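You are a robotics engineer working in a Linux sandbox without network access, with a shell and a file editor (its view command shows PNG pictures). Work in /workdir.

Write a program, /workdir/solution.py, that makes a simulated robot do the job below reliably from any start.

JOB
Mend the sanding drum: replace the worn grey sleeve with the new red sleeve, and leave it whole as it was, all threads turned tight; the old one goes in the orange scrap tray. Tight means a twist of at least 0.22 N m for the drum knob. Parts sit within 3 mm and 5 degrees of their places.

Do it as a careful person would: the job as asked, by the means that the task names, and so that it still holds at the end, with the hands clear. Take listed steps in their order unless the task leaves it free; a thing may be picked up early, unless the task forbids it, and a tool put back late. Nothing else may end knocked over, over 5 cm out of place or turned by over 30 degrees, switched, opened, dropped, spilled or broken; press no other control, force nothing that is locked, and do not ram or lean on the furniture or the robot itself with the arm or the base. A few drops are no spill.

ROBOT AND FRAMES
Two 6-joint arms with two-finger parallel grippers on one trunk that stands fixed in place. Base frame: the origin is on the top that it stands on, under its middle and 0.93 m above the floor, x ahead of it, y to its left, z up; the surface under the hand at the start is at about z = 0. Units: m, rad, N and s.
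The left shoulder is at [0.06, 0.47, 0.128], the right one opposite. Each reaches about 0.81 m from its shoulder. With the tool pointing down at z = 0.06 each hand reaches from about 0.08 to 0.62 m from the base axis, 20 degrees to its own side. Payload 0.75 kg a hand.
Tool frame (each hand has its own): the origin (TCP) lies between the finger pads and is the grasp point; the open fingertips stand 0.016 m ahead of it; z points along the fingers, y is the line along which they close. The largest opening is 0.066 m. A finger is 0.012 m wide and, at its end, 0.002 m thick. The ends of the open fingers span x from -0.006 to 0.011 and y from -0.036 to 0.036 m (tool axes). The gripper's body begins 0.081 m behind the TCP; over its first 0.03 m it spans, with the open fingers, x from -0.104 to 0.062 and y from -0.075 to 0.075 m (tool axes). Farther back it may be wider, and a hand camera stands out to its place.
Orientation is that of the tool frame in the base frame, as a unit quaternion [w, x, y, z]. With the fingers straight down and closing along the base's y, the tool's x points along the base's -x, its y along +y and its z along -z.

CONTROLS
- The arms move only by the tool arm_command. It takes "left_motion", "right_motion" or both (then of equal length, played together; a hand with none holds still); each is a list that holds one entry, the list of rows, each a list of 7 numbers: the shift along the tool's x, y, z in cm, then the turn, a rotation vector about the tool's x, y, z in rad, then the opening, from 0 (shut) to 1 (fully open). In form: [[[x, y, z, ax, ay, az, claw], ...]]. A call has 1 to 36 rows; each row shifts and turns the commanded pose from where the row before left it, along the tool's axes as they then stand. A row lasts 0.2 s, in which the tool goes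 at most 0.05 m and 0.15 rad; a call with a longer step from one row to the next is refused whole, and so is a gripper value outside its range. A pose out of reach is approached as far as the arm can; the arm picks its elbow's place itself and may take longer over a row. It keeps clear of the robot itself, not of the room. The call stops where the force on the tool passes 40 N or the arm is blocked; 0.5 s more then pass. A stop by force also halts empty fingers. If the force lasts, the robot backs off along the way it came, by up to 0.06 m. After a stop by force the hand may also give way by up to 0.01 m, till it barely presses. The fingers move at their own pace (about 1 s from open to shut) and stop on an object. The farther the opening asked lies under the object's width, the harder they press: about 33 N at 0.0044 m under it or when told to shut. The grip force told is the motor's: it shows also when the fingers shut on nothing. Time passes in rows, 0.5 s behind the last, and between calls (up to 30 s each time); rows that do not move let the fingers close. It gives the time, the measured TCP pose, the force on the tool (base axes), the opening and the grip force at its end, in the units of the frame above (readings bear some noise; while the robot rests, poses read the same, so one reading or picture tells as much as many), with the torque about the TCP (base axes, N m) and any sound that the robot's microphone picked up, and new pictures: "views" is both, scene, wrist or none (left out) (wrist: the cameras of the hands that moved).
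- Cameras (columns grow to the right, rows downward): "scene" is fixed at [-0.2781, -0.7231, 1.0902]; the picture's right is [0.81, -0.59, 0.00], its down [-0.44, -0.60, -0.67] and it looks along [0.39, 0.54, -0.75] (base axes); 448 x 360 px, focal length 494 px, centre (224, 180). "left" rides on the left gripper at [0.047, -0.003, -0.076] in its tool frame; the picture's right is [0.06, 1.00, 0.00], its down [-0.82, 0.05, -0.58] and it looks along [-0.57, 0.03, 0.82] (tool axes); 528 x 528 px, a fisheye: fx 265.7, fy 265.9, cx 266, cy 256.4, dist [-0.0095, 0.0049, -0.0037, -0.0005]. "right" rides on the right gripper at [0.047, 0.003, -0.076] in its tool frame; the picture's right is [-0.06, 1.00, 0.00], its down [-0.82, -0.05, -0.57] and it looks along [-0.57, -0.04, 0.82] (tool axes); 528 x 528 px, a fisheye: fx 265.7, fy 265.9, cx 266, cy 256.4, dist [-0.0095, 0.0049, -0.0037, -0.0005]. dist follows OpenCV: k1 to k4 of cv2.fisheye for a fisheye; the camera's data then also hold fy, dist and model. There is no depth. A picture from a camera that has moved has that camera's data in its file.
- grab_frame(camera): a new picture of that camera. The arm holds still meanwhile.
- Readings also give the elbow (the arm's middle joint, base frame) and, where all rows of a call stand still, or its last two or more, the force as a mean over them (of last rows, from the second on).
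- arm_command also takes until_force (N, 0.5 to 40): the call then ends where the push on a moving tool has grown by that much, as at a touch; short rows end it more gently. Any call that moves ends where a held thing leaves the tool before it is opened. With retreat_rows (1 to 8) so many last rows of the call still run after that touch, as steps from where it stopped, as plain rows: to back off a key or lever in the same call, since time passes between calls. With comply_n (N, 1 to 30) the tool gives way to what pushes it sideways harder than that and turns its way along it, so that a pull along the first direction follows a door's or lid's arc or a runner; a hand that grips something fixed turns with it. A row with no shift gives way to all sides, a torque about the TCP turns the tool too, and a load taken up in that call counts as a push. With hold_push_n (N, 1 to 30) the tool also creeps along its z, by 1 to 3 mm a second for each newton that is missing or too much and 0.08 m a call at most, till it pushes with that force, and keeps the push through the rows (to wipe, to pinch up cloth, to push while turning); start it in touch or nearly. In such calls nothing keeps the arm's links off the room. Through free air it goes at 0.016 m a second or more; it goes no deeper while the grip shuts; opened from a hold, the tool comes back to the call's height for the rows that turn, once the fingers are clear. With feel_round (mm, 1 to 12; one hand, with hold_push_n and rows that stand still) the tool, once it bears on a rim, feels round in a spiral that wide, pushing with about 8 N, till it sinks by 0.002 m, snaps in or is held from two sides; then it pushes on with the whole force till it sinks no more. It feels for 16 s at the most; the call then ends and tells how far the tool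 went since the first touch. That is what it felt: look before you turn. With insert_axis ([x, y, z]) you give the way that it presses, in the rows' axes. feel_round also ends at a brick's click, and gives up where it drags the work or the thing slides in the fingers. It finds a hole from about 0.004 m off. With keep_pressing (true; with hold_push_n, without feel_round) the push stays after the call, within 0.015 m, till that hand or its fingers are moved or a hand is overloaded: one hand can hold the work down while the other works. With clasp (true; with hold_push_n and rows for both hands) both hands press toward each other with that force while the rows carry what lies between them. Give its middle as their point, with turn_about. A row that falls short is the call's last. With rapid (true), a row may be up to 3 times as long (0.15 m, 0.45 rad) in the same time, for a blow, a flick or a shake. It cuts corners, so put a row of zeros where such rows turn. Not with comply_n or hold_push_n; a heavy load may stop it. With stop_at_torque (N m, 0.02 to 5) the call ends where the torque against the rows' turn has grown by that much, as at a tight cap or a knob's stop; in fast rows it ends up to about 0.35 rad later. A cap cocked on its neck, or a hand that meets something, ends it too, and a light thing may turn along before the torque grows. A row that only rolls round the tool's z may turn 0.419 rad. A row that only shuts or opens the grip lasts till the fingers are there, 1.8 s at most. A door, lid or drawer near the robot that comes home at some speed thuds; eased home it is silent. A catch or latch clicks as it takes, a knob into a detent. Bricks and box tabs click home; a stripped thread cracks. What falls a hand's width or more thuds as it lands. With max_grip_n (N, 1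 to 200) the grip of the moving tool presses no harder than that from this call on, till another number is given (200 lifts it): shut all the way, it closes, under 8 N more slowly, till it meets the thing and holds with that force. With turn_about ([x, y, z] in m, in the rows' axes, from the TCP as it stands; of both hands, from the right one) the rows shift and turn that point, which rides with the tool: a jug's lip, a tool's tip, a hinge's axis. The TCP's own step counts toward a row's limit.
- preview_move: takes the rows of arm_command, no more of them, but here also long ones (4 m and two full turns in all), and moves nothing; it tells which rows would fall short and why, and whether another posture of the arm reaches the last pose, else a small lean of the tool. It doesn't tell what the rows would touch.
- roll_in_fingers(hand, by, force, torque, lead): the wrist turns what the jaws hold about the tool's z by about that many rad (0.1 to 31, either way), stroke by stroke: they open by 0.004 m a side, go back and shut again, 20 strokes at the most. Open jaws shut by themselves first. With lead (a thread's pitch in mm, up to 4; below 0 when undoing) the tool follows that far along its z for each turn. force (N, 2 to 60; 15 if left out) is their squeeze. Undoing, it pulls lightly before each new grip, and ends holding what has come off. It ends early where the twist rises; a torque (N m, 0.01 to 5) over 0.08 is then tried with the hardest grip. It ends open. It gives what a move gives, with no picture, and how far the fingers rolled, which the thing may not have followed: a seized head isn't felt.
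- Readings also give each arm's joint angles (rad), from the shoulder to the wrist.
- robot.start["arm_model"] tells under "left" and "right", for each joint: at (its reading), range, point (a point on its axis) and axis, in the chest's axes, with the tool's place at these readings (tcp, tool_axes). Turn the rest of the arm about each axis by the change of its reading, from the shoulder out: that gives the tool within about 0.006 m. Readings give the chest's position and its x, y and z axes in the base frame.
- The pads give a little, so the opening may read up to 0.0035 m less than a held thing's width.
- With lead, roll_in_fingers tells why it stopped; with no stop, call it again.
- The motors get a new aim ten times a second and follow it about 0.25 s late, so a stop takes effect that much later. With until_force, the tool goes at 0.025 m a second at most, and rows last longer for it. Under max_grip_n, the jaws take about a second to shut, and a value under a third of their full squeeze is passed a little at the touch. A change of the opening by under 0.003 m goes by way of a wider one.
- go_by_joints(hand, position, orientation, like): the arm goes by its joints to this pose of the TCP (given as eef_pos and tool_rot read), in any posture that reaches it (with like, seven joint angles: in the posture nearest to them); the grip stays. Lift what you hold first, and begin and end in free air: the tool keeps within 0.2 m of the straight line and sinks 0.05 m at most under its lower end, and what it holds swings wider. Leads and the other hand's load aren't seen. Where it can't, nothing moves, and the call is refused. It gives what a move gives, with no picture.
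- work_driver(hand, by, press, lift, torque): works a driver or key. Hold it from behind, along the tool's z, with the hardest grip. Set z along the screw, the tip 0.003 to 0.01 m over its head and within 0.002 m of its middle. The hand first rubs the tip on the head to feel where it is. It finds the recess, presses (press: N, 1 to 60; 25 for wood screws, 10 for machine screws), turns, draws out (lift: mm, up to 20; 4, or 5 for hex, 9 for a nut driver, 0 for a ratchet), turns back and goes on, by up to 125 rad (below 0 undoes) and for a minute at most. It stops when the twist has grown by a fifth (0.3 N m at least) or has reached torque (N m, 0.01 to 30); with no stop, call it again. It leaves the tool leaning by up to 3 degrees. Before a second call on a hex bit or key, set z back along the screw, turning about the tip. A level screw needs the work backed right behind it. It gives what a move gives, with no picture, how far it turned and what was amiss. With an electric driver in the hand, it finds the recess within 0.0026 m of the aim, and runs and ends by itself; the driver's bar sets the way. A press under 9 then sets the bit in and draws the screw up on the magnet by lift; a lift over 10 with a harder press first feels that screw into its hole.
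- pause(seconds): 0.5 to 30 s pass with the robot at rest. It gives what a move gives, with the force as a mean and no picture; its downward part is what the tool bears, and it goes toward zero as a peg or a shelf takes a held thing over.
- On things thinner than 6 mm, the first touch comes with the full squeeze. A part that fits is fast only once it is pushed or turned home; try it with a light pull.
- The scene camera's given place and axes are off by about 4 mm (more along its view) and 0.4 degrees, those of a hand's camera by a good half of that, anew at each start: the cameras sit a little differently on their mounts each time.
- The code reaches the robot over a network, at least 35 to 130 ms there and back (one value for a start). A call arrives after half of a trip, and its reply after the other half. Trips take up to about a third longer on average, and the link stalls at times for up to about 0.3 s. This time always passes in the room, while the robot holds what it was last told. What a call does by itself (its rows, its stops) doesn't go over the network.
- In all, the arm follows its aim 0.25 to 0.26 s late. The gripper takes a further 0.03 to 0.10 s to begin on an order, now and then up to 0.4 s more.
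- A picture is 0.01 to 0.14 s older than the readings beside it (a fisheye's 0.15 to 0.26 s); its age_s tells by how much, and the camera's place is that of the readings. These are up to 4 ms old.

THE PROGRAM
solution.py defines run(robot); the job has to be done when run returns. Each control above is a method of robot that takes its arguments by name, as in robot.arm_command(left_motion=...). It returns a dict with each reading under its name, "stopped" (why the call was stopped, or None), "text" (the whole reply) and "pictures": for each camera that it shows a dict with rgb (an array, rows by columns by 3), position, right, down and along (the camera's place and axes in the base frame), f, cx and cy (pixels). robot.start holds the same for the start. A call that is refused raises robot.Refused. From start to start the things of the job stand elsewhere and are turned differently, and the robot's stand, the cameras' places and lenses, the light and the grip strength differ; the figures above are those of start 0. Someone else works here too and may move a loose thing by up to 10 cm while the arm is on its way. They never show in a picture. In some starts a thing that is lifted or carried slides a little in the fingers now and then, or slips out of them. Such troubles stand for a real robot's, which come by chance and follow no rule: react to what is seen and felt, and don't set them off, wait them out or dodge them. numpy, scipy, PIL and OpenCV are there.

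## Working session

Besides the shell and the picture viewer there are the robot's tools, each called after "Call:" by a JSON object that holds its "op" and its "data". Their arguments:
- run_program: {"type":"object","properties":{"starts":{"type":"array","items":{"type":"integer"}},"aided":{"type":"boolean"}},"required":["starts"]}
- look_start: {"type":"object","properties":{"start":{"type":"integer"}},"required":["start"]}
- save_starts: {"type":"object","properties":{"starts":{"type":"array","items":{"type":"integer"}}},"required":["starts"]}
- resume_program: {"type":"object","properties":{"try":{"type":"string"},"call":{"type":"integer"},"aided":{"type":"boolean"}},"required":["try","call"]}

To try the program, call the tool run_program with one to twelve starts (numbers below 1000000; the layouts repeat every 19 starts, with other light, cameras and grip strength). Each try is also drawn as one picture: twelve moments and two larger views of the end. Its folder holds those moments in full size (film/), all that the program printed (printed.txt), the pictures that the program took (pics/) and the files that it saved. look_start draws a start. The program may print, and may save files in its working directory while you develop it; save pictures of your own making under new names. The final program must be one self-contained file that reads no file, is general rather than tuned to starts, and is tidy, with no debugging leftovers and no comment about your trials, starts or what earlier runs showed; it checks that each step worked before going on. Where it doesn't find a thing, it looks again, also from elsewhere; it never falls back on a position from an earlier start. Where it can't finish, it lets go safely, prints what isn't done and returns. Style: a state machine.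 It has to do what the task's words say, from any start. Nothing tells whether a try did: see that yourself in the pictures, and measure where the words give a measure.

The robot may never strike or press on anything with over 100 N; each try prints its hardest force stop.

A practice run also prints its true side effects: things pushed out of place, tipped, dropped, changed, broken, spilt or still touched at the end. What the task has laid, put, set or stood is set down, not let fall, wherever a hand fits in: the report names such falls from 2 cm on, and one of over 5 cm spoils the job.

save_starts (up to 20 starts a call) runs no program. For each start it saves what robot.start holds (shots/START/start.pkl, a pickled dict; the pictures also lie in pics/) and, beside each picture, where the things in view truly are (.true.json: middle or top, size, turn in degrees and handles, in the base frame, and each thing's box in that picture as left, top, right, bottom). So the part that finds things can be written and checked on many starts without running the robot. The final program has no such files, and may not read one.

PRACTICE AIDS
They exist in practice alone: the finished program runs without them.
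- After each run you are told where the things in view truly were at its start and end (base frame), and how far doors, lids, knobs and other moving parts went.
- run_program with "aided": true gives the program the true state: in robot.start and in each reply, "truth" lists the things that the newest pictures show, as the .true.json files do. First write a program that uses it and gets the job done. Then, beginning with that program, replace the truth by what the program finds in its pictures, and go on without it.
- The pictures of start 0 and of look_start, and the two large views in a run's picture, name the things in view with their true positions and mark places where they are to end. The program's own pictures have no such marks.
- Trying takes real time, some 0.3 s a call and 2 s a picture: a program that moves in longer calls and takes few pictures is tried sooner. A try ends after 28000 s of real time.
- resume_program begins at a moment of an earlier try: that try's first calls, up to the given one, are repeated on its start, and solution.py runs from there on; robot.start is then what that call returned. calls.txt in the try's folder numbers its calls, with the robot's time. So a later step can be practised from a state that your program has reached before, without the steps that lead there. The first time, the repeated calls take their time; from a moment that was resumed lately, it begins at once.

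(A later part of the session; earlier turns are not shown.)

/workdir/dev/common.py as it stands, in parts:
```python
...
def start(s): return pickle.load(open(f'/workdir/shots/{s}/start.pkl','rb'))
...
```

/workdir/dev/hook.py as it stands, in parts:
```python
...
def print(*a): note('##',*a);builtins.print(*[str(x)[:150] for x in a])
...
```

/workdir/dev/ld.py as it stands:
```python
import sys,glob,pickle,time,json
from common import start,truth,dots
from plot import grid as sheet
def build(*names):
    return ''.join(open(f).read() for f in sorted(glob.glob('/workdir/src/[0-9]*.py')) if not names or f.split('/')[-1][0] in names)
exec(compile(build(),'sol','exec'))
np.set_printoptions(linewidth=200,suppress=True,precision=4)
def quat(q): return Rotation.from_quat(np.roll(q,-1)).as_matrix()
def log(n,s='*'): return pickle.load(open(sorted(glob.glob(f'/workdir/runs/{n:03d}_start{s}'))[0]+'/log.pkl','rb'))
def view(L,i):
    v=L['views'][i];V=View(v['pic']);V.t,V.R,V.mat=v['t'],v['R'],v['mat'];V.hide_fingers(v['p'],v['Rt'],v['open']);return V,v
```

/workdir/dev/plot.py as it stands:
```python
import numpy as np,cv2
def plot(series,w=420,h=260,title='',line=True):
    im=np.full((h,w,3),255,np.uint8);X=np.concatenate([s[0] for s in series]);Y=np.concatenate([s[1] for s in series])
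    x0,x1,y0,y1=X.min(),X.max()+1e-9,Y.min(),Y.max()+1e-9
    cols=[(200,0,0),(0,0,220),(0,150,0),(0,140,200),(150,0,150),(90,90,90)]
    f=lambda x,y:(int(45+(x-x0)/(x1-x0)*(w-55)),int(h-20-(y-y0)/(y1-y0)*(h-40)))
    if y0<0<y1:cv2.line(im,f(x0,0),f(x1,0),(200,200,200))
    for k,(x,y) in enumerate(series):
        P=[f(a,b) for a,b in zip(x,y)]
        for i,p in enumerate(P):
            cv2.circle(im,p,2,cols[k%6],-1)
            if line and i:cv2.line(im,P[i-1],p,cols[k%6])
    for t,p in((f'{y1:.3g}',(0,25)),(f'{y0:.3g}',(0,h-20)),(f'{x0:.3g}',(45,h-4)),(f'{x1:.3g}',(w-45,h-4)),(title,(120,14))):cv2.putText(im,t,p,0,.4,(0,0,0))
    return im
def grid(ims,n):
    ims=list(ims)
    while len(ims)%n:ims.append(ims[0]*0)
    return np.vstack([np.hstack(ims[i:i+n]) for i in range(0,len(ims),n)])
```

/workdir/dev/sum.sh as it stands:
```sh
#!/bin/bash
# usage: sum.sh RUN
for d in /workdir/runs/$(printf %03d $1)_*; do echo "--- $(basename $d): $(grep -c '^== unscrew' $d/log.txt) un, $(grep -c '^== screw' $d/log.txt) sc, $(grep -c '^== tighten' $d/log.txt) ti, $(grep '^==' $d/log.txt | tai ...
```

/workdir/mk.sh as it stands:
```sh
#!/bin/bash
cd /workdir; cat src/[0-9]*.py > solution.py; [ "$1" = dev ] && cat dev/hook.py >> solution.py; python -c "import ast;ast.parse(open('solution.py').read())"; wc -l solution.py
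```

```bash
cd /workdir; ./mk.sh dev; sed -n 283,297p src/5_job.py
```

```text
1611 solution.py
                self.wanted = self.wanted or [name.replace('grey', 'red') for name in stack]
            loose = [name for name in SHAPES if name not in self.stack + [self.part] * bool(self.grip)]
            self.things = {name: self.things[name] for name in loose if name in self.things}
            for name in list(self.things):
                if self.expect(view, name, front).exposed() > 0.7:
                    self.track(view, name, front)
            if all([self.search(view, name, front, beyond) for name in loose if name not in self.things]):
                return self.plan
        print('Not all things are in sight.')
        return self.give_up

    # ------------------------------------------------------------ states: carrying parts

    def scrapped(self):
        return 'grey' in self.things and self.in_tray(self.things['grey'][0])
```

Call:
{"op": "run_program", "data": {"starts": [3023,3024,3025,3026,3027,3028,3029,3030,3031,3032,3033,3034], "aided": true}}

```text
start 3023: the program ran to its end; ended at 817 s after 451 calls; force stops 0; side effects: none; picture: runs/026_start3023/film.png
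truly, at the start (base frame, m): sanding drum stand middle [0.374, -0.027, 0.079], turned -107.0 degrees; new red sleeve middle [0.278, 0.154, 0.03], turned -12.0 degrees; yellow sleeve middle [0.374, -0.027, 0.104], turned -107.0 degrees; flange washer middle [0.374, -0.027, 0.129], turned -107.0 degrees; drum knob middle [0.374, -0.027, 0.146], turned -107.0 degrees; worn grey sleeve middle [0.374, -0.027, 0.066], turned -107.0 degrees; scrap top [0.257, -0.238, 0.015], turned -97.0 degrees; sanding drum kit board middle [0.333, -0.026, 0.006], turned -97.0 degrees; orange scrap tray middle [0.257, -0.238, 0.025], turned -97.0 degrees; sanding drum leaflet middle [0.676, 0.099, 0.133], turned -91.0 degrees
truly, at the end (base frame, m): sanding drum stand middle [0.373, -0.034, 0.079], turned -111.0 degrees; new red sleeve middle [0.373, -0.033, 0.066], turned -19.0 degrees; yellow sleeve middle [0.373, -0.033, 0.104], turned -110.0 degrees; flange washer middle [0.373, -0.033, 0.129], turned -122.0 degrees; drum knob middle [0.373, -0.034, 0.146], turned -91.0 degrees; worn grey sleeve middle [0.269, -0.238, 0.034], turned -101.0 degrees; scrap top [0.257, -0.238, 0.015], turned -97.0 degrees; long cardboard box middle [0.39, -0.68, 0.1], turned -178.0 degrees; orange scrap tray middle [0.257, -0.238, 0.025], turned -97.0 degrees; end chest top drawer middle [0.164, -0.58, -0.145], slid to 0.0 (shut 0.0, open 0.42)
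truly, parts that move: end chest top drawer slides from 0 (shut) to 420 (open) mm: 0 at the start, 0 to 0 on the way, 0 at the end
Done: the drum has its new sleeve, the knob is tight and the worn sleeve is in the tray.

start 3024: the program ran to its end; ended at 695 s after 386 calls; force stops 0; side effects: none; picture: runs/026_start3024/film.png
truly, at the start (base frame, m): sanding drum stand middle [0.266, -0.056, 0.079], turned -89.0 degrees; new red sleeve middle [0.264, 0.087, 0.03], turned -26.0 degrees; yellow sleeve middle [0.266, -0.056, 0.104], turned -89.0 degrees; flange washer middle [0.266, -0.056, 0.129], turned -89.0 degrees; drum knob middle [0.266, -0.056, 0.146], turned -89.0 degrees; worn grey sleeve middle [0.266, -0.056, 0.066], turned -89.0 degrees; scrap top [0.264, -0.213, 0.015], turned -82.0 degrees; orange scrap tray middle [0.264, -0.213, 0.025], turned -82.0 degrees; sanding drum kit board middle [0.283, 0.012, 0.006], turned -82.0 degrees; sanding drum leaflet middle [0.64, -0.02, 0.133], turned -96.0 degrees
truly, at the end (base frame, m): sanding drum stand middle [0.266, -0.056, 0.079], turned -90.0 degrees; new red sleeve middle [0.266, -0.057, 0.066], turned -28.0 degrees; yellow sleeve middle [0.265, -0.056, 0.104], turned -85.0 degrees; flange washer middle [0.265, -0.057, 0.129], turned -94.0 degrees; drum knob middle [0.266, -0.056, 0.146], turned 46.0 degrees; worn grey sleeve middle [0.263, -0.213, 0.034], turned -89.0 degrees; scrap top [0.264, -0.213, 0.015], turned -82.0 degrees; long cardboard box middle [0.34, -0.68, 0.1], turned -178.0 degrees; orange scrap tray middle [0.264, -0.213, 0.025], turned -82.0 degrees; spare bar lamp middle [0.128, 0.767, 0.011], turned -172.0 degrees
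truly, parts that move: end chest top drawer slides from 0 (shut) to 420 (open) mm: 0 at the start, 0 to 0 on the way, 0 at the end
Trouble in fetch: the knob is not where it was
Done: the drum has its new sleeve, the knob is tight and the worn sleeve is in the tray.

start 3025: the program ran to its end; ended at 724 s after 418 calls; force stops 0; side effects: none; picture: runs/026_start3025/film.png
truly, at the start (base frame, m): sanding drum stand middle [0.353, 0.065, 0.079], turned -94.0 degrees; new red sleeve middle [0.347, 0.196, 0.03], turned -123.0 degrees; yellow sleeve middle [0.353, 0.065, 0.104], turned -94.0 degrees; flange washer middle [0.353, 0.065, 0.129], turned -94.0 degrees; drum knob middle [0.353, 0.065, 0.146], turned -94.0 degrees; worn grey sleeve middle [0.353, 0.065, 0.066], turned -94.0 degrees; scrap top [0.289, -0.147, 0.015], turned -83.0 degrees; orange scrap tray middle [0.289, -0.147, 0.025], turned -83.0 degrees; sanding drum kit board middle [0.314, 0.077, 0.006], turned -83.0 degrees; sanding drum leaflet middle [0.654, 0.038, 0.133], turned -92.0 degrees
truly, at the end (base frame, m): sanding drum stand middle [0.353, 0.066, 0.079], turned -94.0 degrees; new red sleeve middle [0.353, 0.066, 0.066], turned -126.0 degrees; yellow sleeve middle [0.352, 0.065, 0.104], turned -98.0 degrees; flange washer middle [0.353, 0.066, 0.129], turned -100.0 degrees; drum knob middle [0.353, 0.066, 0.146], turned -76.0 degrees; worn grey sleeve middle [0.289, -0.147, 0.034], turned -93.0 degrees; scrap top [0.289, -0.147, 0.015], turned -83.0 degrees; long cardboard box middle [0.34, -0.68, 0.1], turned -178.0 degrees; orange scrap tray middle [0.289, -0.147, 0.025], turned -83.0 degrees; spare bar lamp middle [0.128, 0.767, 0.011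], turned -172.0 degrees; sanding drum kit board middle [0.314, 0.078, 0.006], turned -83.0 degrees
Done: the drum has its new sleeve, the knob is tight and the worn sleeve is in the tray.

start 3026: the program ran to its end; ended at 723 s after 420 calls; force stops 0; side effects: none; picture: runs/026_start3026/film.png
truly, at the start (base frame, m): sanding drum stand middle [0.38, -0.182, 0.079], turned -129.0 degrees; new red sleeve middle [0.399, 0.027, 0.03], turned -110.0 degrees; yellow sleeve middle [0.38, -0.182, 0.104], turned -129.0 degrees; flange washer middle [0.38, -0.182, 0.129], turned -129.0 degrees; drum knob middle [0.38, -0.182, 0.146], turned -129.0 degrees; worn grey sleeve middle [0.38, -0.182, 0.066], turned -129.0 degrees; scrap top [0.342, -0.361, 0.015], turned -83.0 degrees; orange scrap tray middle [0.342, -0.361, 0.025], turned -83.0 degrees; sanding drum kit board middle [0.367, -0.136, 0.006], turned -83.0 degrees; spare bar lamp middle [0.178, 0.667, 0.011], turned -172.0 degrees
truly, at the end (base frame, m): sanding drum stand middle [0.381, -0.182, 0.079], turned -129.0 degrees; new red sleeve middle [0.381, -0.182, 0.066], turned -111.0 degrees; yellow sleeve middle [0.38, -0.182, 0.104], turned -131.0 degrees; flange washer middle [0.381, -0.182, 0.129], turned -134.0 degrees; drum knob middle [0.381, -0.182, 0.146], turned 25.0 degrees; worn grey sleeve middle [0.342, -0.359, 0.034], turned -129.0 degrees; scrap top [0.342, -0.361, 0.015], turned -83.0 degrees; orange scrap tray middle [0.342, -0.361, 0.025], turned -83.0 degrees; long cardboard box middle [0.39, -0.78, 0.1], turned -178.0 degrees; sanding drum kit board middle [0.367, -0.136, 0.006], turned -83.0 degrees
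truly, parts that move: end chest top drawer slides from 0 (shut) to 420 (open) mm: 0 at the start, 0 to 0 on the way, 0 at the end
Done: the drum has its new sleeve, the knob is tight and the worn sleeve is in the tray.

start 3027: the program ran to its end; ended at 732 s after 393 calls; force stops 0; side effects: none; picture: runs/026_start3027/film.png
truly, at the start (base frame, m): sanding drum stand middle [0.318, -0.123, 0.079], turned -45.0 degrees; new red sleeve middle [0.17, 0.162, 0.03], turned -125.0 degrees; yellow sleeve middle [0.318, -0.123, 0.104], turned -45.0 degrees; flange washer middle [0.318, -0.123, 0.129], turned -45.0 degrees; drum knob middle [0.318, -0.123, 0.146], turned -45.0 degrees; worn grey sleeve middle [0.318, -0.123, 0.066], turned -45.0 degrees; scrap top [0.213, -0.283, 0.015], turned -92.0 degrees; orange scrap tray middle [0.213, -0.283, 0.025], turned -92.0 degrees; sanding drum kit board middle [0.269, -0.065, 0.006], turned -92.0 degrees; sanding drum leaflet middle [0.558, 0.019, 0.133], turned -94.0 degrees; long cardboard box middle [0.34, -0.73, 0.1], turned -178.0 degrees
truly, at the end (base frame, m): sanding drum stand middle [0.319, -0.124, 0.079], turned -47.0 degrees; new red sleeve middle [0.32, -0.124, 0.066], turned -128.0 degrees; yellow sleeve middle [0.32, -0.124, 0.104], turned -58.0 degrees; flange washer middle [0.319, -0.124, 0.129], turned -52.0 degrees; drum knob middle [0.319, -0.124, 0.146], turned 29.0 degrees; worn grey sleeve middle [0.211, -0.282, 0.034], turned -45.0 degrees; scrap top [0.213, -0.283, 0.015], turned -92.0 degrees; orange scrap tray middle [0.213, -0.283, 0.025], turned -92.0 degrees; long cardboard box middle [0.34, -0.73, 0.1], turned -178.0 degrees; spare bar lamp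 middle [0.128, 0.717, 0.011], turned -172.0 degrees; sanding drum kit board middle [0.269, -0.065, 0.006], turned -92.0 degrees
Done: the drum has its new sleeve, the knob is tight and the worn sleeve is in the tray.

start 3028: the program ran to its end; ended at 649 s after 360 calls; force stops 0; side effects: none; picture: runs/026_start3028/film.png
truly, at the start (base frame, m): sanding drum stand middle [0.273, 0.013, 0.079], turned -82.0 degrees; new red sleeve middle [0.212, 0.158, 0.03], turned -149.0 degrees; yellow sleeve middle [0.273, 0.013, 0.104], turned -82.0 degrees; flange washer middle [0.273, 0.013, 0.129], turned -82.0 degrees; drum knob middle [0.273, 0.013, 0.146], turned -82.0 degrees; worn grey sleeve middle [0.273, 0.013, 0.066], turned -82.0 degrees; scrap top [0.264, -0.173, 0.015], turned -88.0 degrees; orange scrap tray middle [0.264, -0.173, 0.025], turned -88.0 degrees; sanding drum kit board middle [0.305, 0.049, 0.006], turned -88.0 degrees; sanding drum leaflet middle [0.614, -0.033, 0.133], turned -82.0 degrees
truly, at the end (base frame, m): sanding drum stand middle [0.272, 0.013, 0.079], turned -82.0 degrees; new red sleeve middle [0.272, 0.012, 0.066], turned -151.0 degrees; yellow sleeve middle [0.272, 0.014, 0.104], turned -84.0 degrees; flange washer middle [0.272, 0.014, 0.129], turned -85.0 degrees; drum knob middle [0.272, 0.013, 0.146], turned 41.0 degrees; worn grey sleeve middle [0.263, -0.172, 0.034], turned -81.0 degrees; scrap top [0.264, -0.173, 0.015], turned -88.0 degrees; long cardboard box middle [0.34, -0.68, 0.1], turned -178.0 degrees; orange scrap tray middle [0.264, -0.173, 0.025], turned -88.0 degrees; spare bar lamp middle [0.128, 0.767, 0.011], turned -172.0 degrees
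truly, parts that move: end chest top drawer slides from 0 (shut) to 420 (open) mm: 0 at the start, 0 to 0 on the way, 0 at the end
Done: the drum has its new sleeve, the knob is tight and the worn sleeve is in the tray.

start 3029: the program ran to its end; ended at 778 s after 434 calls; force stops 0; side effects: none; picture: runs/026_start3029/film.png
truly, at the start (base frame, m): sanding drum stand middle [0.275, -0.12, 0.079], turned -110.0 degrees; new red sleeve middle [0.18, 0.129, 0.03], turned -148.0 degrees; yellow sleeve middle [0.275, -0.12, 0.104], turned -110.0 degrees; flange washer middle [0.275, -0.12, 0.129], turned -110.0 degrees; drum knob middle [0.275, -0.12, 0.146], turned -110.0 degrees; worn grey sleeve middle [0.275, -0.12, 0.066], turned -110.0 degrees; scrap top [0.207, -0.277, 0.015], turned -92.0 degrees; orange scrap tray middle [0.207, -0.277, 0.025], turned -92.0 degrees; long cardboard box middle [0.34, -0.73, 0.1], turned -178.0 degrees; sanding drum kit board middle [0.264, -0.058, 0.006], turned -92.0 degrees
truly, at the end (base frame, m): sanding drum stand middle [0.275, -0.121, 0.079], turned -110.0 degrees; new red sleeve middle [0.275, -0.121, 0.066], turned -148.0 degrees; yellow sleeve middle [0.275, -0.121, 0.104], turned -105.0 degrees; flange washer middle [0.275, -0.121, 0.129], turned -116.0 degrees; drum knob middle [0.275, -0.121, 0.146], turned -28.0 degrees; worn grey sleeve middle [0.205, -0.276, 0.034], turned -102.0 degrees; scrap top [0.207, -0.277, 0.015], turned -92.0 degrees; orange scrap tray middle [0.207, -0.277, 0.025], turned -92.0 degrees; long cardboard box middle [0.34, -0.73, 0.1], turned -178.0 degrees
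Trouble in fetch: the yellow is not where it was
Done: the drum has its new sleeve, the knob is tight and the worn sleeve is in the tray.

start 3030: the program ran to its end; ended at 683 s after 377 calls; force stops 0; side effects: none; picture: runs/026_start3030/film.png
truly, at the start (base frame, m): sanding drum stand middle [0.282, -0.033, 0.079], turned -87.0 degrees; new red sleeve middle [0.171, 0.103, 0.03], turned 110.0 degrees; yellow sleeve middle [0.282, -0.033, 0.104], turned -87.0 degrees; flange washer middle [0.282, -0.033, 0.129], turned -87.0 degrees; drum knob middle [0.282, -0.033, 0.146], turned -87.0 degrees; worn grey sleeve middle [0.282, -0.033, 0.066], turned -87.0 degrees; scrap top [0.254, -0.205, 0.015], turned -84.0 degrees; sanding drum kit board middle [0.28, 0.019, 0.006], turned -84.0 degrees; orange scrap tray middle [0.254, -0.205, 0.025], turned -84.0 degrees; sanding drum leaflet middle [0.631, 0.073, 0.133], turned -86.0 degrees
truly, at the end (base frame, m): sanding drum stand middle [0.281, -0.033, 0.079], turned -86.0 degrees; new red sleeve middle [0.28, -0.033, 0.066], turned 107.0 degrees; yellow sleeve middle [0.281, -0.034, 0.104], turned -90.0 degrees; flange washer middle [0.281, -0.034, 0.129], turned -91.0 degrees; drum knob middle [0.281, -0.033, 0.146], turned 49.0 degrees; worn grey sleeve middle [0.253, -0.203, 0.034], turned -84.0 degrees; scrap top [0.254, -0.205, 0.015], turned -84.0 degrees; long cardboard box middle [0.34, -0.68, 0.1], turned -178.0 degrees; orange scrap tray middle [0.254, -0.205, 0.025], turned -84.0 degrees; spare bar lamp middle [0.128, 0.767, 0.011], turned -172.0 degrees; end chest top drawer middle [0.114, -0.58, -0.145], slid to 0.0 (shut 0.0, open 0.42)
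truly, parts that move: end chest top drawer slides from 0 (shut) to 420 (open) mm: 0 at the start, 0 to 0 on the way, 0 at the end
Done: the drum has its new sleeve, the knob is tight and the worn sleeve is in the tray.

start 3031: the program ran to its end; ended at 680 s after 400 calls; force stops 0; side effects: none; picture: runs/026_start3031/film.png
truly, at the start (base frame, m): sanding drum stand middle [0.257, 0.017, 0.079], turned -87.0 degrees; new red sleeve middle [0.308, 0.153, 0.03], turned -76.0 degrees; yellow sleeve middle [0.257, 0.017, 0.104], turned -87.0 degrees; flange washer middle [0.257, 0.017, 0.129], turned -87.0 degrees; drum knob middle [0.257, 0.017, 0.146], turned -87.0 degrees; worn grey sleeve middle [0.257, 0.017, 0.066], turned -87.0 degrees; scrap top [0.283, -0.172, 0.015], turned -81.0 degrees; orange scrap tray middle [0.283, -0.172, 0.025], turned -81.0 degrees; sanding drum kit board middle [0.296, 0.053, 0.006], turned -81.0 degrees; sanding drum leaflet middle [0.645, 0.062, 0.133], turned -86.0 degrees
truly, at the end (base frame, m): sanding drum stand middle [0.253, 0.02, 0.079], turned -92.0 degrees; new red sleeve middle [0.253, 0.02, 0.066], turned -83.0 degrees; yellow sleeve middle [0.254, 0.02, 0.104], turned -90.0 degrees; flange washer middle [0.254, 0.02, 0.129], turned -98.0 degrees; drum knob middle [0.253, 0.02, 0.146], turned -25.0 degrees; worn grey sleeve middle [0.281, -0.171, 0.034], turned -88.0 degrees; scrap top [0.283, -0.172, 0.015], turned -81.0 degrees; long cardboard box middle [0.39, -0.68, 0.1], turned -178.0 degrees; orange scrap tray middle [0.283, -0.172, 0.025], turned -81.0 degrees; spare bar lamp middle [0.178, 0.767, 0.011], turned -172.0 degrees
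Done: the drum has its new sleeve, the knob is tight and the worn sleeve is in the tray.

start 3032: the program ran to its end; ended at 733 s after 401 calls; force stops 0; side effects: none; picture: runs/026_start3032/film.png
truly, at the start (base frame, m): sanding drum stand middle [0.289, -0.001, 0.079], turned -73.0 degrees; new red sleeve middle [0.182, 0.222, 0.03], turned -8.0 degrees; yellow sleeve middle [0.289, -0.001, 0.104], turned -73.0 degrees; flange washer middle [0.289, -0.001, 0.129], turned -73.0 degrees; drum knob middle [0.289, -0.001, 0.146], turned -73.0 degrees; worn grey sleeve middle [0.289, -0.001, 0.066], turned -73.0 degrees; scrap top [0.213, -0.189, 0.015], turned -95.0 degrees; orange scrap tray middle [0.213, -0.189, 0.025], turned -95.0 degrees; sanding drum kit board middle [0.281, 0.026, 0.006], turned -95.0 degrees; sanding drum leaflet middle [0.591, -0.021, 0.133], turned -86.0 degrees
truly, at the end (base frame, m): sanding drum stand middle [0.287, -0.004, 0.079], turned -74.0 degrees; new red sleeve middle [0.287, -0.004, 0.066], turned -12.0 degrees; yellow sleeve middle [0.287, -0.004, 0.104], turned -77.0 degrees; flange washer middle [0.287, -0.004, 0.129], turned -74.0 degrees; drum knob middle [0.287, -0.004, 0.146], turned 163.0 degrees; worn grey sleeve middle [0.212, -0.189, 0.034], turned -72.0 degrees; scrap top [0.213, -0.189, 0.015], turned -95.0 degrees; long cardboard box middle [0.29, -0.68, 0.1], turned -178.0 degrees; orange scrap tray middle [0.213, -0.189, 0.025], turned -95.0 degrees
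Trouble in fetch: the red is not where it was
Done: the drum has its new sleeve, the knob is tight and the worn sleeve is in the tray.

start 3033: the program ran to its end; ended at 730 s after 382 calls; force stops 0; side effects: none; picture: runs/026_start3033/film.png
truly, at the start (base frame, m): sanding drum stand middle [0.224, -0.118, 0.079], turned -98.0 degrees; new red sleeve middle [0.256, 0.152, 0.03], turned -68.0 degrees; yellow sleeve middle [0.224, -0.118, 0.104], turned -98.0 degrees; flange washer middle [0.224, -0.118, 0.129], turned -98.0 degrees; drum knob middle [0.224, -0.118, 0.146], turned -98.0 degrees; worn grey sleeve middle [0.224, -0.118, 0.066], turned -98.0 degrees; scrap top [0.209, -0.282, 0.015], turned -86.0 degrees; orange scrap tray middle [0.209, -0.282, 0.025], turned -86.0 degrees; sanding drum leaflet middle [0.614, -0.206, 0.133], turned -88.0 degrees; sanding drum kit board middle [0.245, -0.059, 0.006], turned -86.0 degrees; spare bar lamp middle [0.127, 0.667, 0.011], turned -172.0 degrees
truly, at the end (base frame, m): sanding drum stand middle [0.224, -0.119, 0.079], turned -98.0 degrees; new red sleeve middle [0.224, -0.119, 0.066], turned -70.0 degrees; yellow sleeve middle [0.224, -0.119, 0.104], turned -101.0 degrees; flange washer middle [0.224, -0.119, 0.129], turned -116.0 degrees; drum knob middle [0.224, -0.119, 0.146], turned -135.0 degrees; worn grey sleeve middle [0.208, -0.283, 0.034], turned -98.0 degrees; scrap top [0.209, -0.282, 0.015], turned -86.0 degrees; orange scrap tray middle [0.209, -0.282, 0.025], turned -86.0 degrees; long cardboard box middle [0.34, -0.78, 0.1], turned -178.0 degrees; sanding drum leaflet middle [0.614, -0.206, 0.133], turned -88.0 degrees
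Done: the drum has its new sleeve, the knob is tight and the worn sleeve is in the tray.

start 3034: the program ran to its end; ended at 682 s after 386 calls; force stops 0; side effects: none; picture: runs/026_start3034/film.png
truly, at the start (base frame, m): sanding drum stand middle [0.34, -0.064, 0.079], turned -90.0 degrees; new red sleeve middle [0.243, 0.068, 0.03], turned 22.0 degrees; yellow sleeve middle [0.34, -0.064, 0.104], turned -90.0 degrees; flange washer middle [0.34, -0.064, 0.129], turned -90.0 degrees; drum knob middle [0.34, -0.064, 0.146], turned -90.0 degrees; worn grey sleeve middle [0.34, -0.064, 0.066], turned -90.0 degrees; scrap top [0.179, -0.062, 0.015], turned 106.0 degrees; sanding drum kit board middle [0.283, -0.036, 0.006], turned -83.0 degrees; orange scrap tray middle [0.179, -0.062, 0.025], turned 106.0 degrees; sanding drum leaflet middle [0.626, -0.099, 0.133], turned -90.0 degrees
truly, at the end (base frame, m): sanding drum stand middle [0.341, -0.069, 0.079], turned -96.0 degrees; new red sleeve middle [0.34, -0.069, 0.066], turned -1.0 degrees; yellow sleeve middle [0.341, -0.068, 0.104], turned -100.0 degrees; flange washer middle [0.341, -0.069, 0.129], turned -99.0 degrees; drum knob middle [0.341, -0.069, 0.146], turned 24.0 degrees; worn grey sleeve middle [0.178, -0.062, 0.034], turned -90.0 degrees; scrap top [0.179, -0.062, 0.015], turned 106.0 degrees; long cardboard box middle [0.34, -0.73, 0.1], turned -178.0 degrees; spare bar lamp middle [0.128, 0.717, 0.011], turned -172.0 degrees
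Done: the drum has its new sleeve, the knob is tight and the worn sleeve is in the tray.
```

```bash
cd /workdir; cp -r src dev/src_v2; ./mk.sh; cp solution.py dev/solution_v2.py; dev/sum.sh 26; grep -h -E "^## (DROP|LANDED)" runs/021_*/log.txt | paste - - | cut -c1-200
```

```text
1539 solution.py
--- 026_start3023: 8 un, 8 sc, 1 ti, == finish knob t=813 real=1518
--- 026_start3024: 8 un, 8 sc, 1 ti, == finish knob t=690 real=1411
327:   TRUTH knob [0.39, -0.195, 0.023] 0 -> [0.367, -0.113, 0.023] 0
330:## Trouble in fetch: the knob is not where it was
--- 026_start3025: 8 un, 8 sc, 1 ti, == finish knob t=720 real=1397
--- 026_start3026: 8 un, 8 sc, 1 ti, == finish knob t=720 real=1465
--- 026_start3027: 8 un, 8 sc, 1 ti, == finish knob t=728 real=1418
--- 026_start3028: 8 un, 8 sc, 1 ti, == finish knob t=644 real=1258
--- 026_start3029: 8 un, 8 sc, 1 ti, == finish knob t=774 real=1490
268:   TRUTH yellow [0.268, 0.043, 0.03] 0 -> [0.232, 0.103, 0.03] 0
271:## Trouble in fetch: the yellow is not where it was
--- 026_start3030: 8 un, 8 sc, 1 ti, == finish knob t=678 real=1312
--- 026_start3031: 8 un, 8 sc, 1 ti, == finish knob t=675 real=1402
--- 026_start3032: 9 un, 8 sc, 1 ti, == finish knob t=728 real=1454
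216:   TRUTH red [0.182, 0.222, 0.03] 0 -> [0.214, 0.152, 0.03] 0
219:## Trouble in fetch: the red is not where it was
--- 026_start3033: 9 un, 8 sc, 1 ti, == finish knob t=726 real=1444
--- 026_start3034: 8 un, 8 sc, 1 ti, == finish knob t=678 real=1366
## DROP knob 7 24 [279.1, 63.6, 216.5]	## LANDED [0.272, 0.193, 0.023] 180 stand [0.276, 0.0, 0.079]
## DROP knob 17 43 [269.2, -142.8, 215.6]	## LANDED [0.292, -0.165, 0.023] 180 stand [0.221, -0.092, 0.079]
## DROP knob 15 41 [335.1, -120.9, 215.4]	## LANDED [0.28, -0.215, 0.023] 180 stand [0.34, -0.064, 0.079]
## DROP knob 2 26 [371.6, 71.4, 215.9]	## LANDED [0.345, 0.175, 0.023] 0 stand [0.371, 0.068, 0.079]
## DROP washer 7 21 [399.0, 119.7, 214.0]	## LANDED [0.411, 0.131, 0.02] 162 stand [0.371, 0.068, 0.079]
## DROP knob 11 27 [162.8, 89.2, 219.6]	## LANDED [0.162, 0.066, 0.027] 56 stand [0.174, -0.021, 0.079]
## DROP washer 3 27 [177.8, -7.9, 214.5]	## LANDED [0.174, -0.02, 0.129] 0 stand [0.174, -0.021, 0.079]
## DROP knob 29 41 [386.9, -161.8, 219.0]	## LANDED [0.36, -0.108, 0.023] 180 stand [0.374, -0.027, 0.079]
## DROP knob 4 42 [272.0, -64.3, 216.6]	## LANDED [0.266, -0.056, 0.154] 0 stand [0.266, -0.056, 0.079]
## DROP washer 15 21 [393.5, -92.9, 214.9]	## LANDED [0.366, -0.079, 0.017] 0 stand [0.273, -0.041, 0.079]
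## DROP yellow 15 23 [169.9, 63.9, 211.1]	## LANDED [0.195, 0.035, 0.03] 0 stand [0.273, -0.041, 0.079]
## DROP grey 18 24 [256.7, -210.3, 216.2]	## LANDED [0.26, -0.189, 0.034] 0 stand [0.273, -0.041, 0.079]
## DROP red 17 31 [267.7, 47.5, 219.1]	## LANDED [0.265, 0.088, 0.03] 0 stand [0.273, -0.041, 0.079]
## DROP yellow 25 28 [272.8, -43.5, 218.9]	## LANDED [0.263, -0.032, 0.13] 35 stand [0.273, -0.042, 0.079]
## DROP knob 6 26 [329.9, 93.9, 219.5]	## LANDED [0.07, 0.05, 0.018] 90 stand [0.353, 0.065, 0.079]
## DROP knob 15 39 [426.7, -236.8, 218.8]	## LANDED [0.456, -0.278, 0.023] 180 stand [0.38, -0.182, 0.079]
## DROP knob 6 25 [277.2, 61.6, 218.8]	## LANDED [0.261, 0.118, 0.023] 0 stand [0.272, 0.014, 0.079]
## DROP washer 5 25 [277.8, 48.0, 217.6]	## LANDED [0.273, 0.021, 0.147] 57 stand [0.272, 0.014, 0.079]
## DROP yellow 12 28 [331.4, 99.4, 213.2]	## LANDED [0.333, 0.105, 0.037] 90 stand [0.273, 0.013, 0.079]
## DROP knob 34 42 [353.4, -238.3, 216.8]	## LANDED [0.345, -0.224, 0.023] 0 stand [0.275, -0.12, 0.079]
## DROP washer 19 27 [327.2, -304.1, 216.1]	## LANDED [0.322, -0.271, 0.017] 0 stand [0.275, -0.12, 0.079]
## DROP yellow 7 23 [274.1, -79.1, 216.6]	## LANDED [0.276, -0.106, 0.131] 35 stand [0.275, -0.12, 0.079]
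## DROP knob 20 42 [328.5, -119.0, 217.2]	## LANDED [0.325, -0.104, 0.023] 0 stand [0.279, -0.033, 0.079]
## DROP washer 5 24 [293.4, -60.8, 214.4]	## LANDED [0.258, 0.01, 0.036] 8 stand [0.279, -0.033, 0.079]
```

```bash
cd /workdir/dev; cat common.py; python - <<'E'
from ld import *
s=start(0)
for side in('left','right'):
    m=s['arm_model'][side];print({k:np.round(v,3).tolist() for k,v in m.items() if k in('at','range','axis','point')})
E
for s in 3 7 8 9 16; do echo "--- $s"; grep -n -E "^##|stack" ../runs/021_start$s/log.txt | cut -c1-150 | tail -n +2 | head -30; done
```

```text
import pickle,json,numpy as np,cv2
from scipy.spatial.transform import Rotation as Rot
def start(s): return pickle.load(open(f'/workdir/shots/{s}/start.pkl','rb'))
def truth(s):
    T={}
    for c in ['scene','left','right']:
        for t in json.load(open(f'/workdir/shots/{s}/pics/000_{c}.true.json'))['things']: T[t['name']]=t
    return T
def camR(p):
    M=np.array([p['right'],p['down'],p['along']],float).T
    u,_,v=np.linalg.svd(M); return u@v
def projc(p,X):
    X=np.atleast_2d(X)
    if p.get('model')=='fisheye':
        r=np.hypot(X[:,0],X[:,1])+1e-12; th=np.arctan2(r,X[:,2]); k=p['dist']
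        td=th*(1+k[0]*th**2+k[1]*th**4+k[2]*th**6+k[3]*th**8)
        return np.c_[p['cx']+p['f']*td*X[:,0]/r,p['cy']+p['fy']*td*X[:,1]/r]
    return np.c_[p['cx']+p['f']*X[:,0]/X[:,2],p['cy']+p['f']*X[:,1]/X[:,2]]
def proj(p,X,R=None,t=None):
    R=camR(p) if R is None else R; t=np.array(p['position']) if t is None else t
    return projc(p,(np.atleast_2d(X)-t)@R)
def circ(c,r,z,n=90):
    a=np.linspace(0,2*np.pi,n,endpoint=False); return np.c_[c[0]+r*np.cos(a),c[1]+r*np.sin(a),np.full(n,z)]
def rect(c,size,yaw,z,n=60):
    a=np.radians(yaw);u=np.array([np.cos(a),np.sin(a),0])*size[0]/2;v=np.array([-np.sin(a),np.cos(a),0])*size[1]/2
    c=np.array([c[0],c[1],z]);K=[c+u+v,c+u-v,c-u-v,c-u+v,c+u+v]
    return np.vstack([np.linspace(K[i],K[i+1],n) for i in range(4)])
def dots(im,uv,col,k=1):
    for u,v in uv:
        x,y=int(round((u+.5)*k-.5)),int(round((v+.5)*k-.5))
        if 0<=x<im.shape[1] and 0<=y<im.shape[0]: cv2.circle(im,(x,y),1 if k>1 else 0,col,-1)
{'at': [1.044, 0.231, 0.0, 1.071, 0.001, 1.852, 1.042], 'range': [[-3.054, 3.054], [-1.815, 1.222], [0.0, 0.0], [0.035, 3.107], [-3.054, 3.054], [-1.833, 2.199], [-3.054, 3.054]], 'point': [[0.06, 0.47, -0.048], [0.06, 0.47, 0.0], [0.06, 0.47, 0.0], [0.124, 0.36, 0.278], [0.221, 0.194, 0.331], [0.269, 0.11, 0.358], [0.268, 0.112, 0.253]], 'axis': [[0.0, 0.0, -1.0], [0.864, 0.503, 0.0], [0.0, 0.0, 0.0], [0.864, 0.503, 0.0], [-0.485, 0.833, -0.265], [0.864, 0.503, -0.001], [0.007, -0.011, 1.0]]}
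{'at': [0.878, 0.174, 0.0, 1.151, 0.001, 1.828, 0.876], 'range': [[-3.054, 3.054], [-1.815, 1.222], [0.0, 0.0], [0.035, 3.107], [-3.054, 3.054], [-1.833, 2.199], [-3.054, 3.054]], 'point': [[0.06, -0.47, -0.048], [0.06, -0.47, 0.0], [0.06, -0.47, 0.0], [0.131, -0.385, 0.285], [0.254, -0.236, 0.334], [0.316, -0.161, 0.358], [0.316, -0.162, 0.254]], 'axis': [[0.0, 0.0, 1.0], [-0.769, 0.639, 0.0], [0.0, 0.0, 0.0], [-0.769, 0.639, 0.0], [0.62, 0.746, 0.244], [-0.77, 0.639, 0.001], [-0.008, -0.008, -1.0]]}
--- 3
124:## DROP knob 4 42 [272.0, -64.3, 216.6]
125:## LANDED [0.266, -0.056, 0.154] 0 stand [0.266, -0.056, 0.079]
126:## Trouble in deliver: the right arm stopped: the held thing left the tool
135:      stack ['grey', 'yellow', 'washer', 'knob']
218:## DROP washer 15 21 [393.5, -92.9, 214.9]
219:## LANDED [0.366, -0.079, 0.017] 0 stand [0.273, -0.041, 0.079]
220:## Trouble in deliver: the right arm stopped: the held thing left the tool
229:      stack ['grey', 'yellow']
251:## DROP yellow 15 23 [169.9, 63.9, 211.1]
252:## LANDED [0.195, 0.035, 0.03] 0 stand [0.273, -0.041, 0.079]
253:## Trouble in deliver: the right arm stopped: the held thing left the tool
260:      stack ['grey', 'grey']
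285:## DROP grey 18 24 [256.7, -210.3, 216.2]
286:## LANDED [0.26, -0.189, 0.034] 0 stand [0.273, -0.041, 0.079]
287:## Trouble in deliver: the right arm stopped: the held thing left the tool
295:      stack []
318:## DROP red 17 31 [267.7, 47.5, 219.1]
319:## LANDED [0.265, 0.088, 0.03] 0 stand [0.273, -0.041, 0.079]
320:## Trouble in deliver: the left arm stopped: the held thing left the tool
326:      stack []
444:## Trouble in fit: the red does not go onto the stand
517:## DROP yellow 25 28 [272.8, -43.5, 218.9]
518:## LANDED [0.263, -0.032, 0.13] 35 stand [0.273, -0.042, 0.079]
519:## Trouble in deliver: the right arm stopped: the held thing left the tool
526:      stack ['red', 'grey']
635:## Not all things are in sight.
638:## Not done: put the yellow on the drum; put the washer on the drum; put the knob on the drum; tighten the knob; put the grey in the tray
--- 7
112:## DROP knob 6 25 [277.2, 61.6, 218.8]
113:## LANDED [0.261, 0.118, 0.023] 0 stand [0.272, 0.014, 0.079]
114:## Trouble in deliver: the left arm stopped: the held thing left the tool
121:      stack ['grey', 'yellow', 'washer']
142:## DROP washer 5 25 [277.8, 48.0, 217.6]
143:## LANDED [0.273, 0.021, 0.147] 57 stand [0.272, 0.014, 0.079]
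144:## Trouble in deliver: the left arm stopped: the held thing left the tool
151:      stack ['grey', 'yellow', 'washer']
169:## Trouble in fetch: the fingers have missed the washer
178:      stack ['grey', 'yellow']
202:## DROP yellow 12 28 [331.4, 99.4, 213.2]
203:## LANDED [0.333, 0.105, 0.037] 90 stand [0.273, 0.013, 0.079]
204:## Trouble in deliver: the left arm stopped: the held thing left the tool
210:      stack ['grey']
326:## Not all things are in sight.
329:## Not done: put the red on the drum; put the yellow on the drum; put the washer on the drum; put the knob on the drum; tighten the knob; put the 
--- 8
125:## DROP knob 34 42 [353.4, -238.3, 216.8]
126:## LANDED [0.345, -0.224, 0.023] 0 stand [0.275, -0.12, 0.079]
127:## Trouble in deliver: the right arm stopped: the held thing left the tool
134:      stack ['grey', 'yellow', 'washer']
153:## DROP washer 19 27 [327.2, -304.1, 216.1]
154:## LANDED [0.322, -0.271, 0.017] 0 stand [0.275, -0.12, 0.079]
155:## Trouble in deliver: the right arm stopped: the held thing left the tool
162:      stack ['grey', 'yellow']
182:## DROP yellow 7 23 [274.1, -79.1, 216.6]
183:## LANDED [0.276, -0.106, 0.131] 35 stand [0.275, -0.12, 0.079]
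184:## Trouble in deliver: the right arm stopped: the held thing left the tool
193:      stack ['grey', 'yellow']
212:## Trouble in fetch: the stand is not where it was
221:      stack ['grey', 'yellow']
241:## Trouble in fetch: the stand is not where it was
247:      stack ['grey']
365:## Not all things are in sight.
368:## Not done: put the red on the drum; put the yellow on the drum; put the washer on the drum; put the knob on the drum; tighten the knob; put the 
--- 9
112:## DROP knob 20 42 [328.5, -119.0, 217.2]
113:## LANDED [0.325, -0.104, 0.023] 0 stand [0.279, -0.033, 0.079]
114:## Trouble in deliver: the right arm stopped: the held thing left the tool
121:      stack ['grey', 'yellow', 'washer']
142:## DROP washer 5 24 [293.4, -60.8, 214.4]
143:## LANDED [0.258, 0.01, 0.036] 8 stand [0.279, -0.033, 0.079]
144:## Trouble in deliver: the right arm stopped: the held thing left the tool
151:      stack ['grey', 'yellow']
247:## Not all things are in sight.
250:## Not done: put the red on the drum; put the washer on the drum; put the knob on the drum; tighten the knob; put the grey in the tray
--- 16
110:## DROP knob 2 26 [371.6, 71.4, 215.9]
111:## LANDED [0.345, 0.175, 0.023] 0 stand [0.371, 0.068, 0.079]
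112:## Trouble in deliver: the left arm stopped: the held thing left the tool
119:      stack ['grey', 'yellow', 'washer']
137:## DROP washer 7 21 [399.0, 119.7, 214.0]
138:## LANDED [0.411, 0.131, 0.02] 162 stand [0.371, 0.068, 0.079]
139:## Trouble in deliver: the left arm stopped: the held thing left the tool
146:      stack ['grey', 'yellow']
240:## Not all things are in sight.
243:## Not done: put the red on the drum; put the washer on the drum; put the knob on the drum; tighten the knob; put the grey in the tray
```

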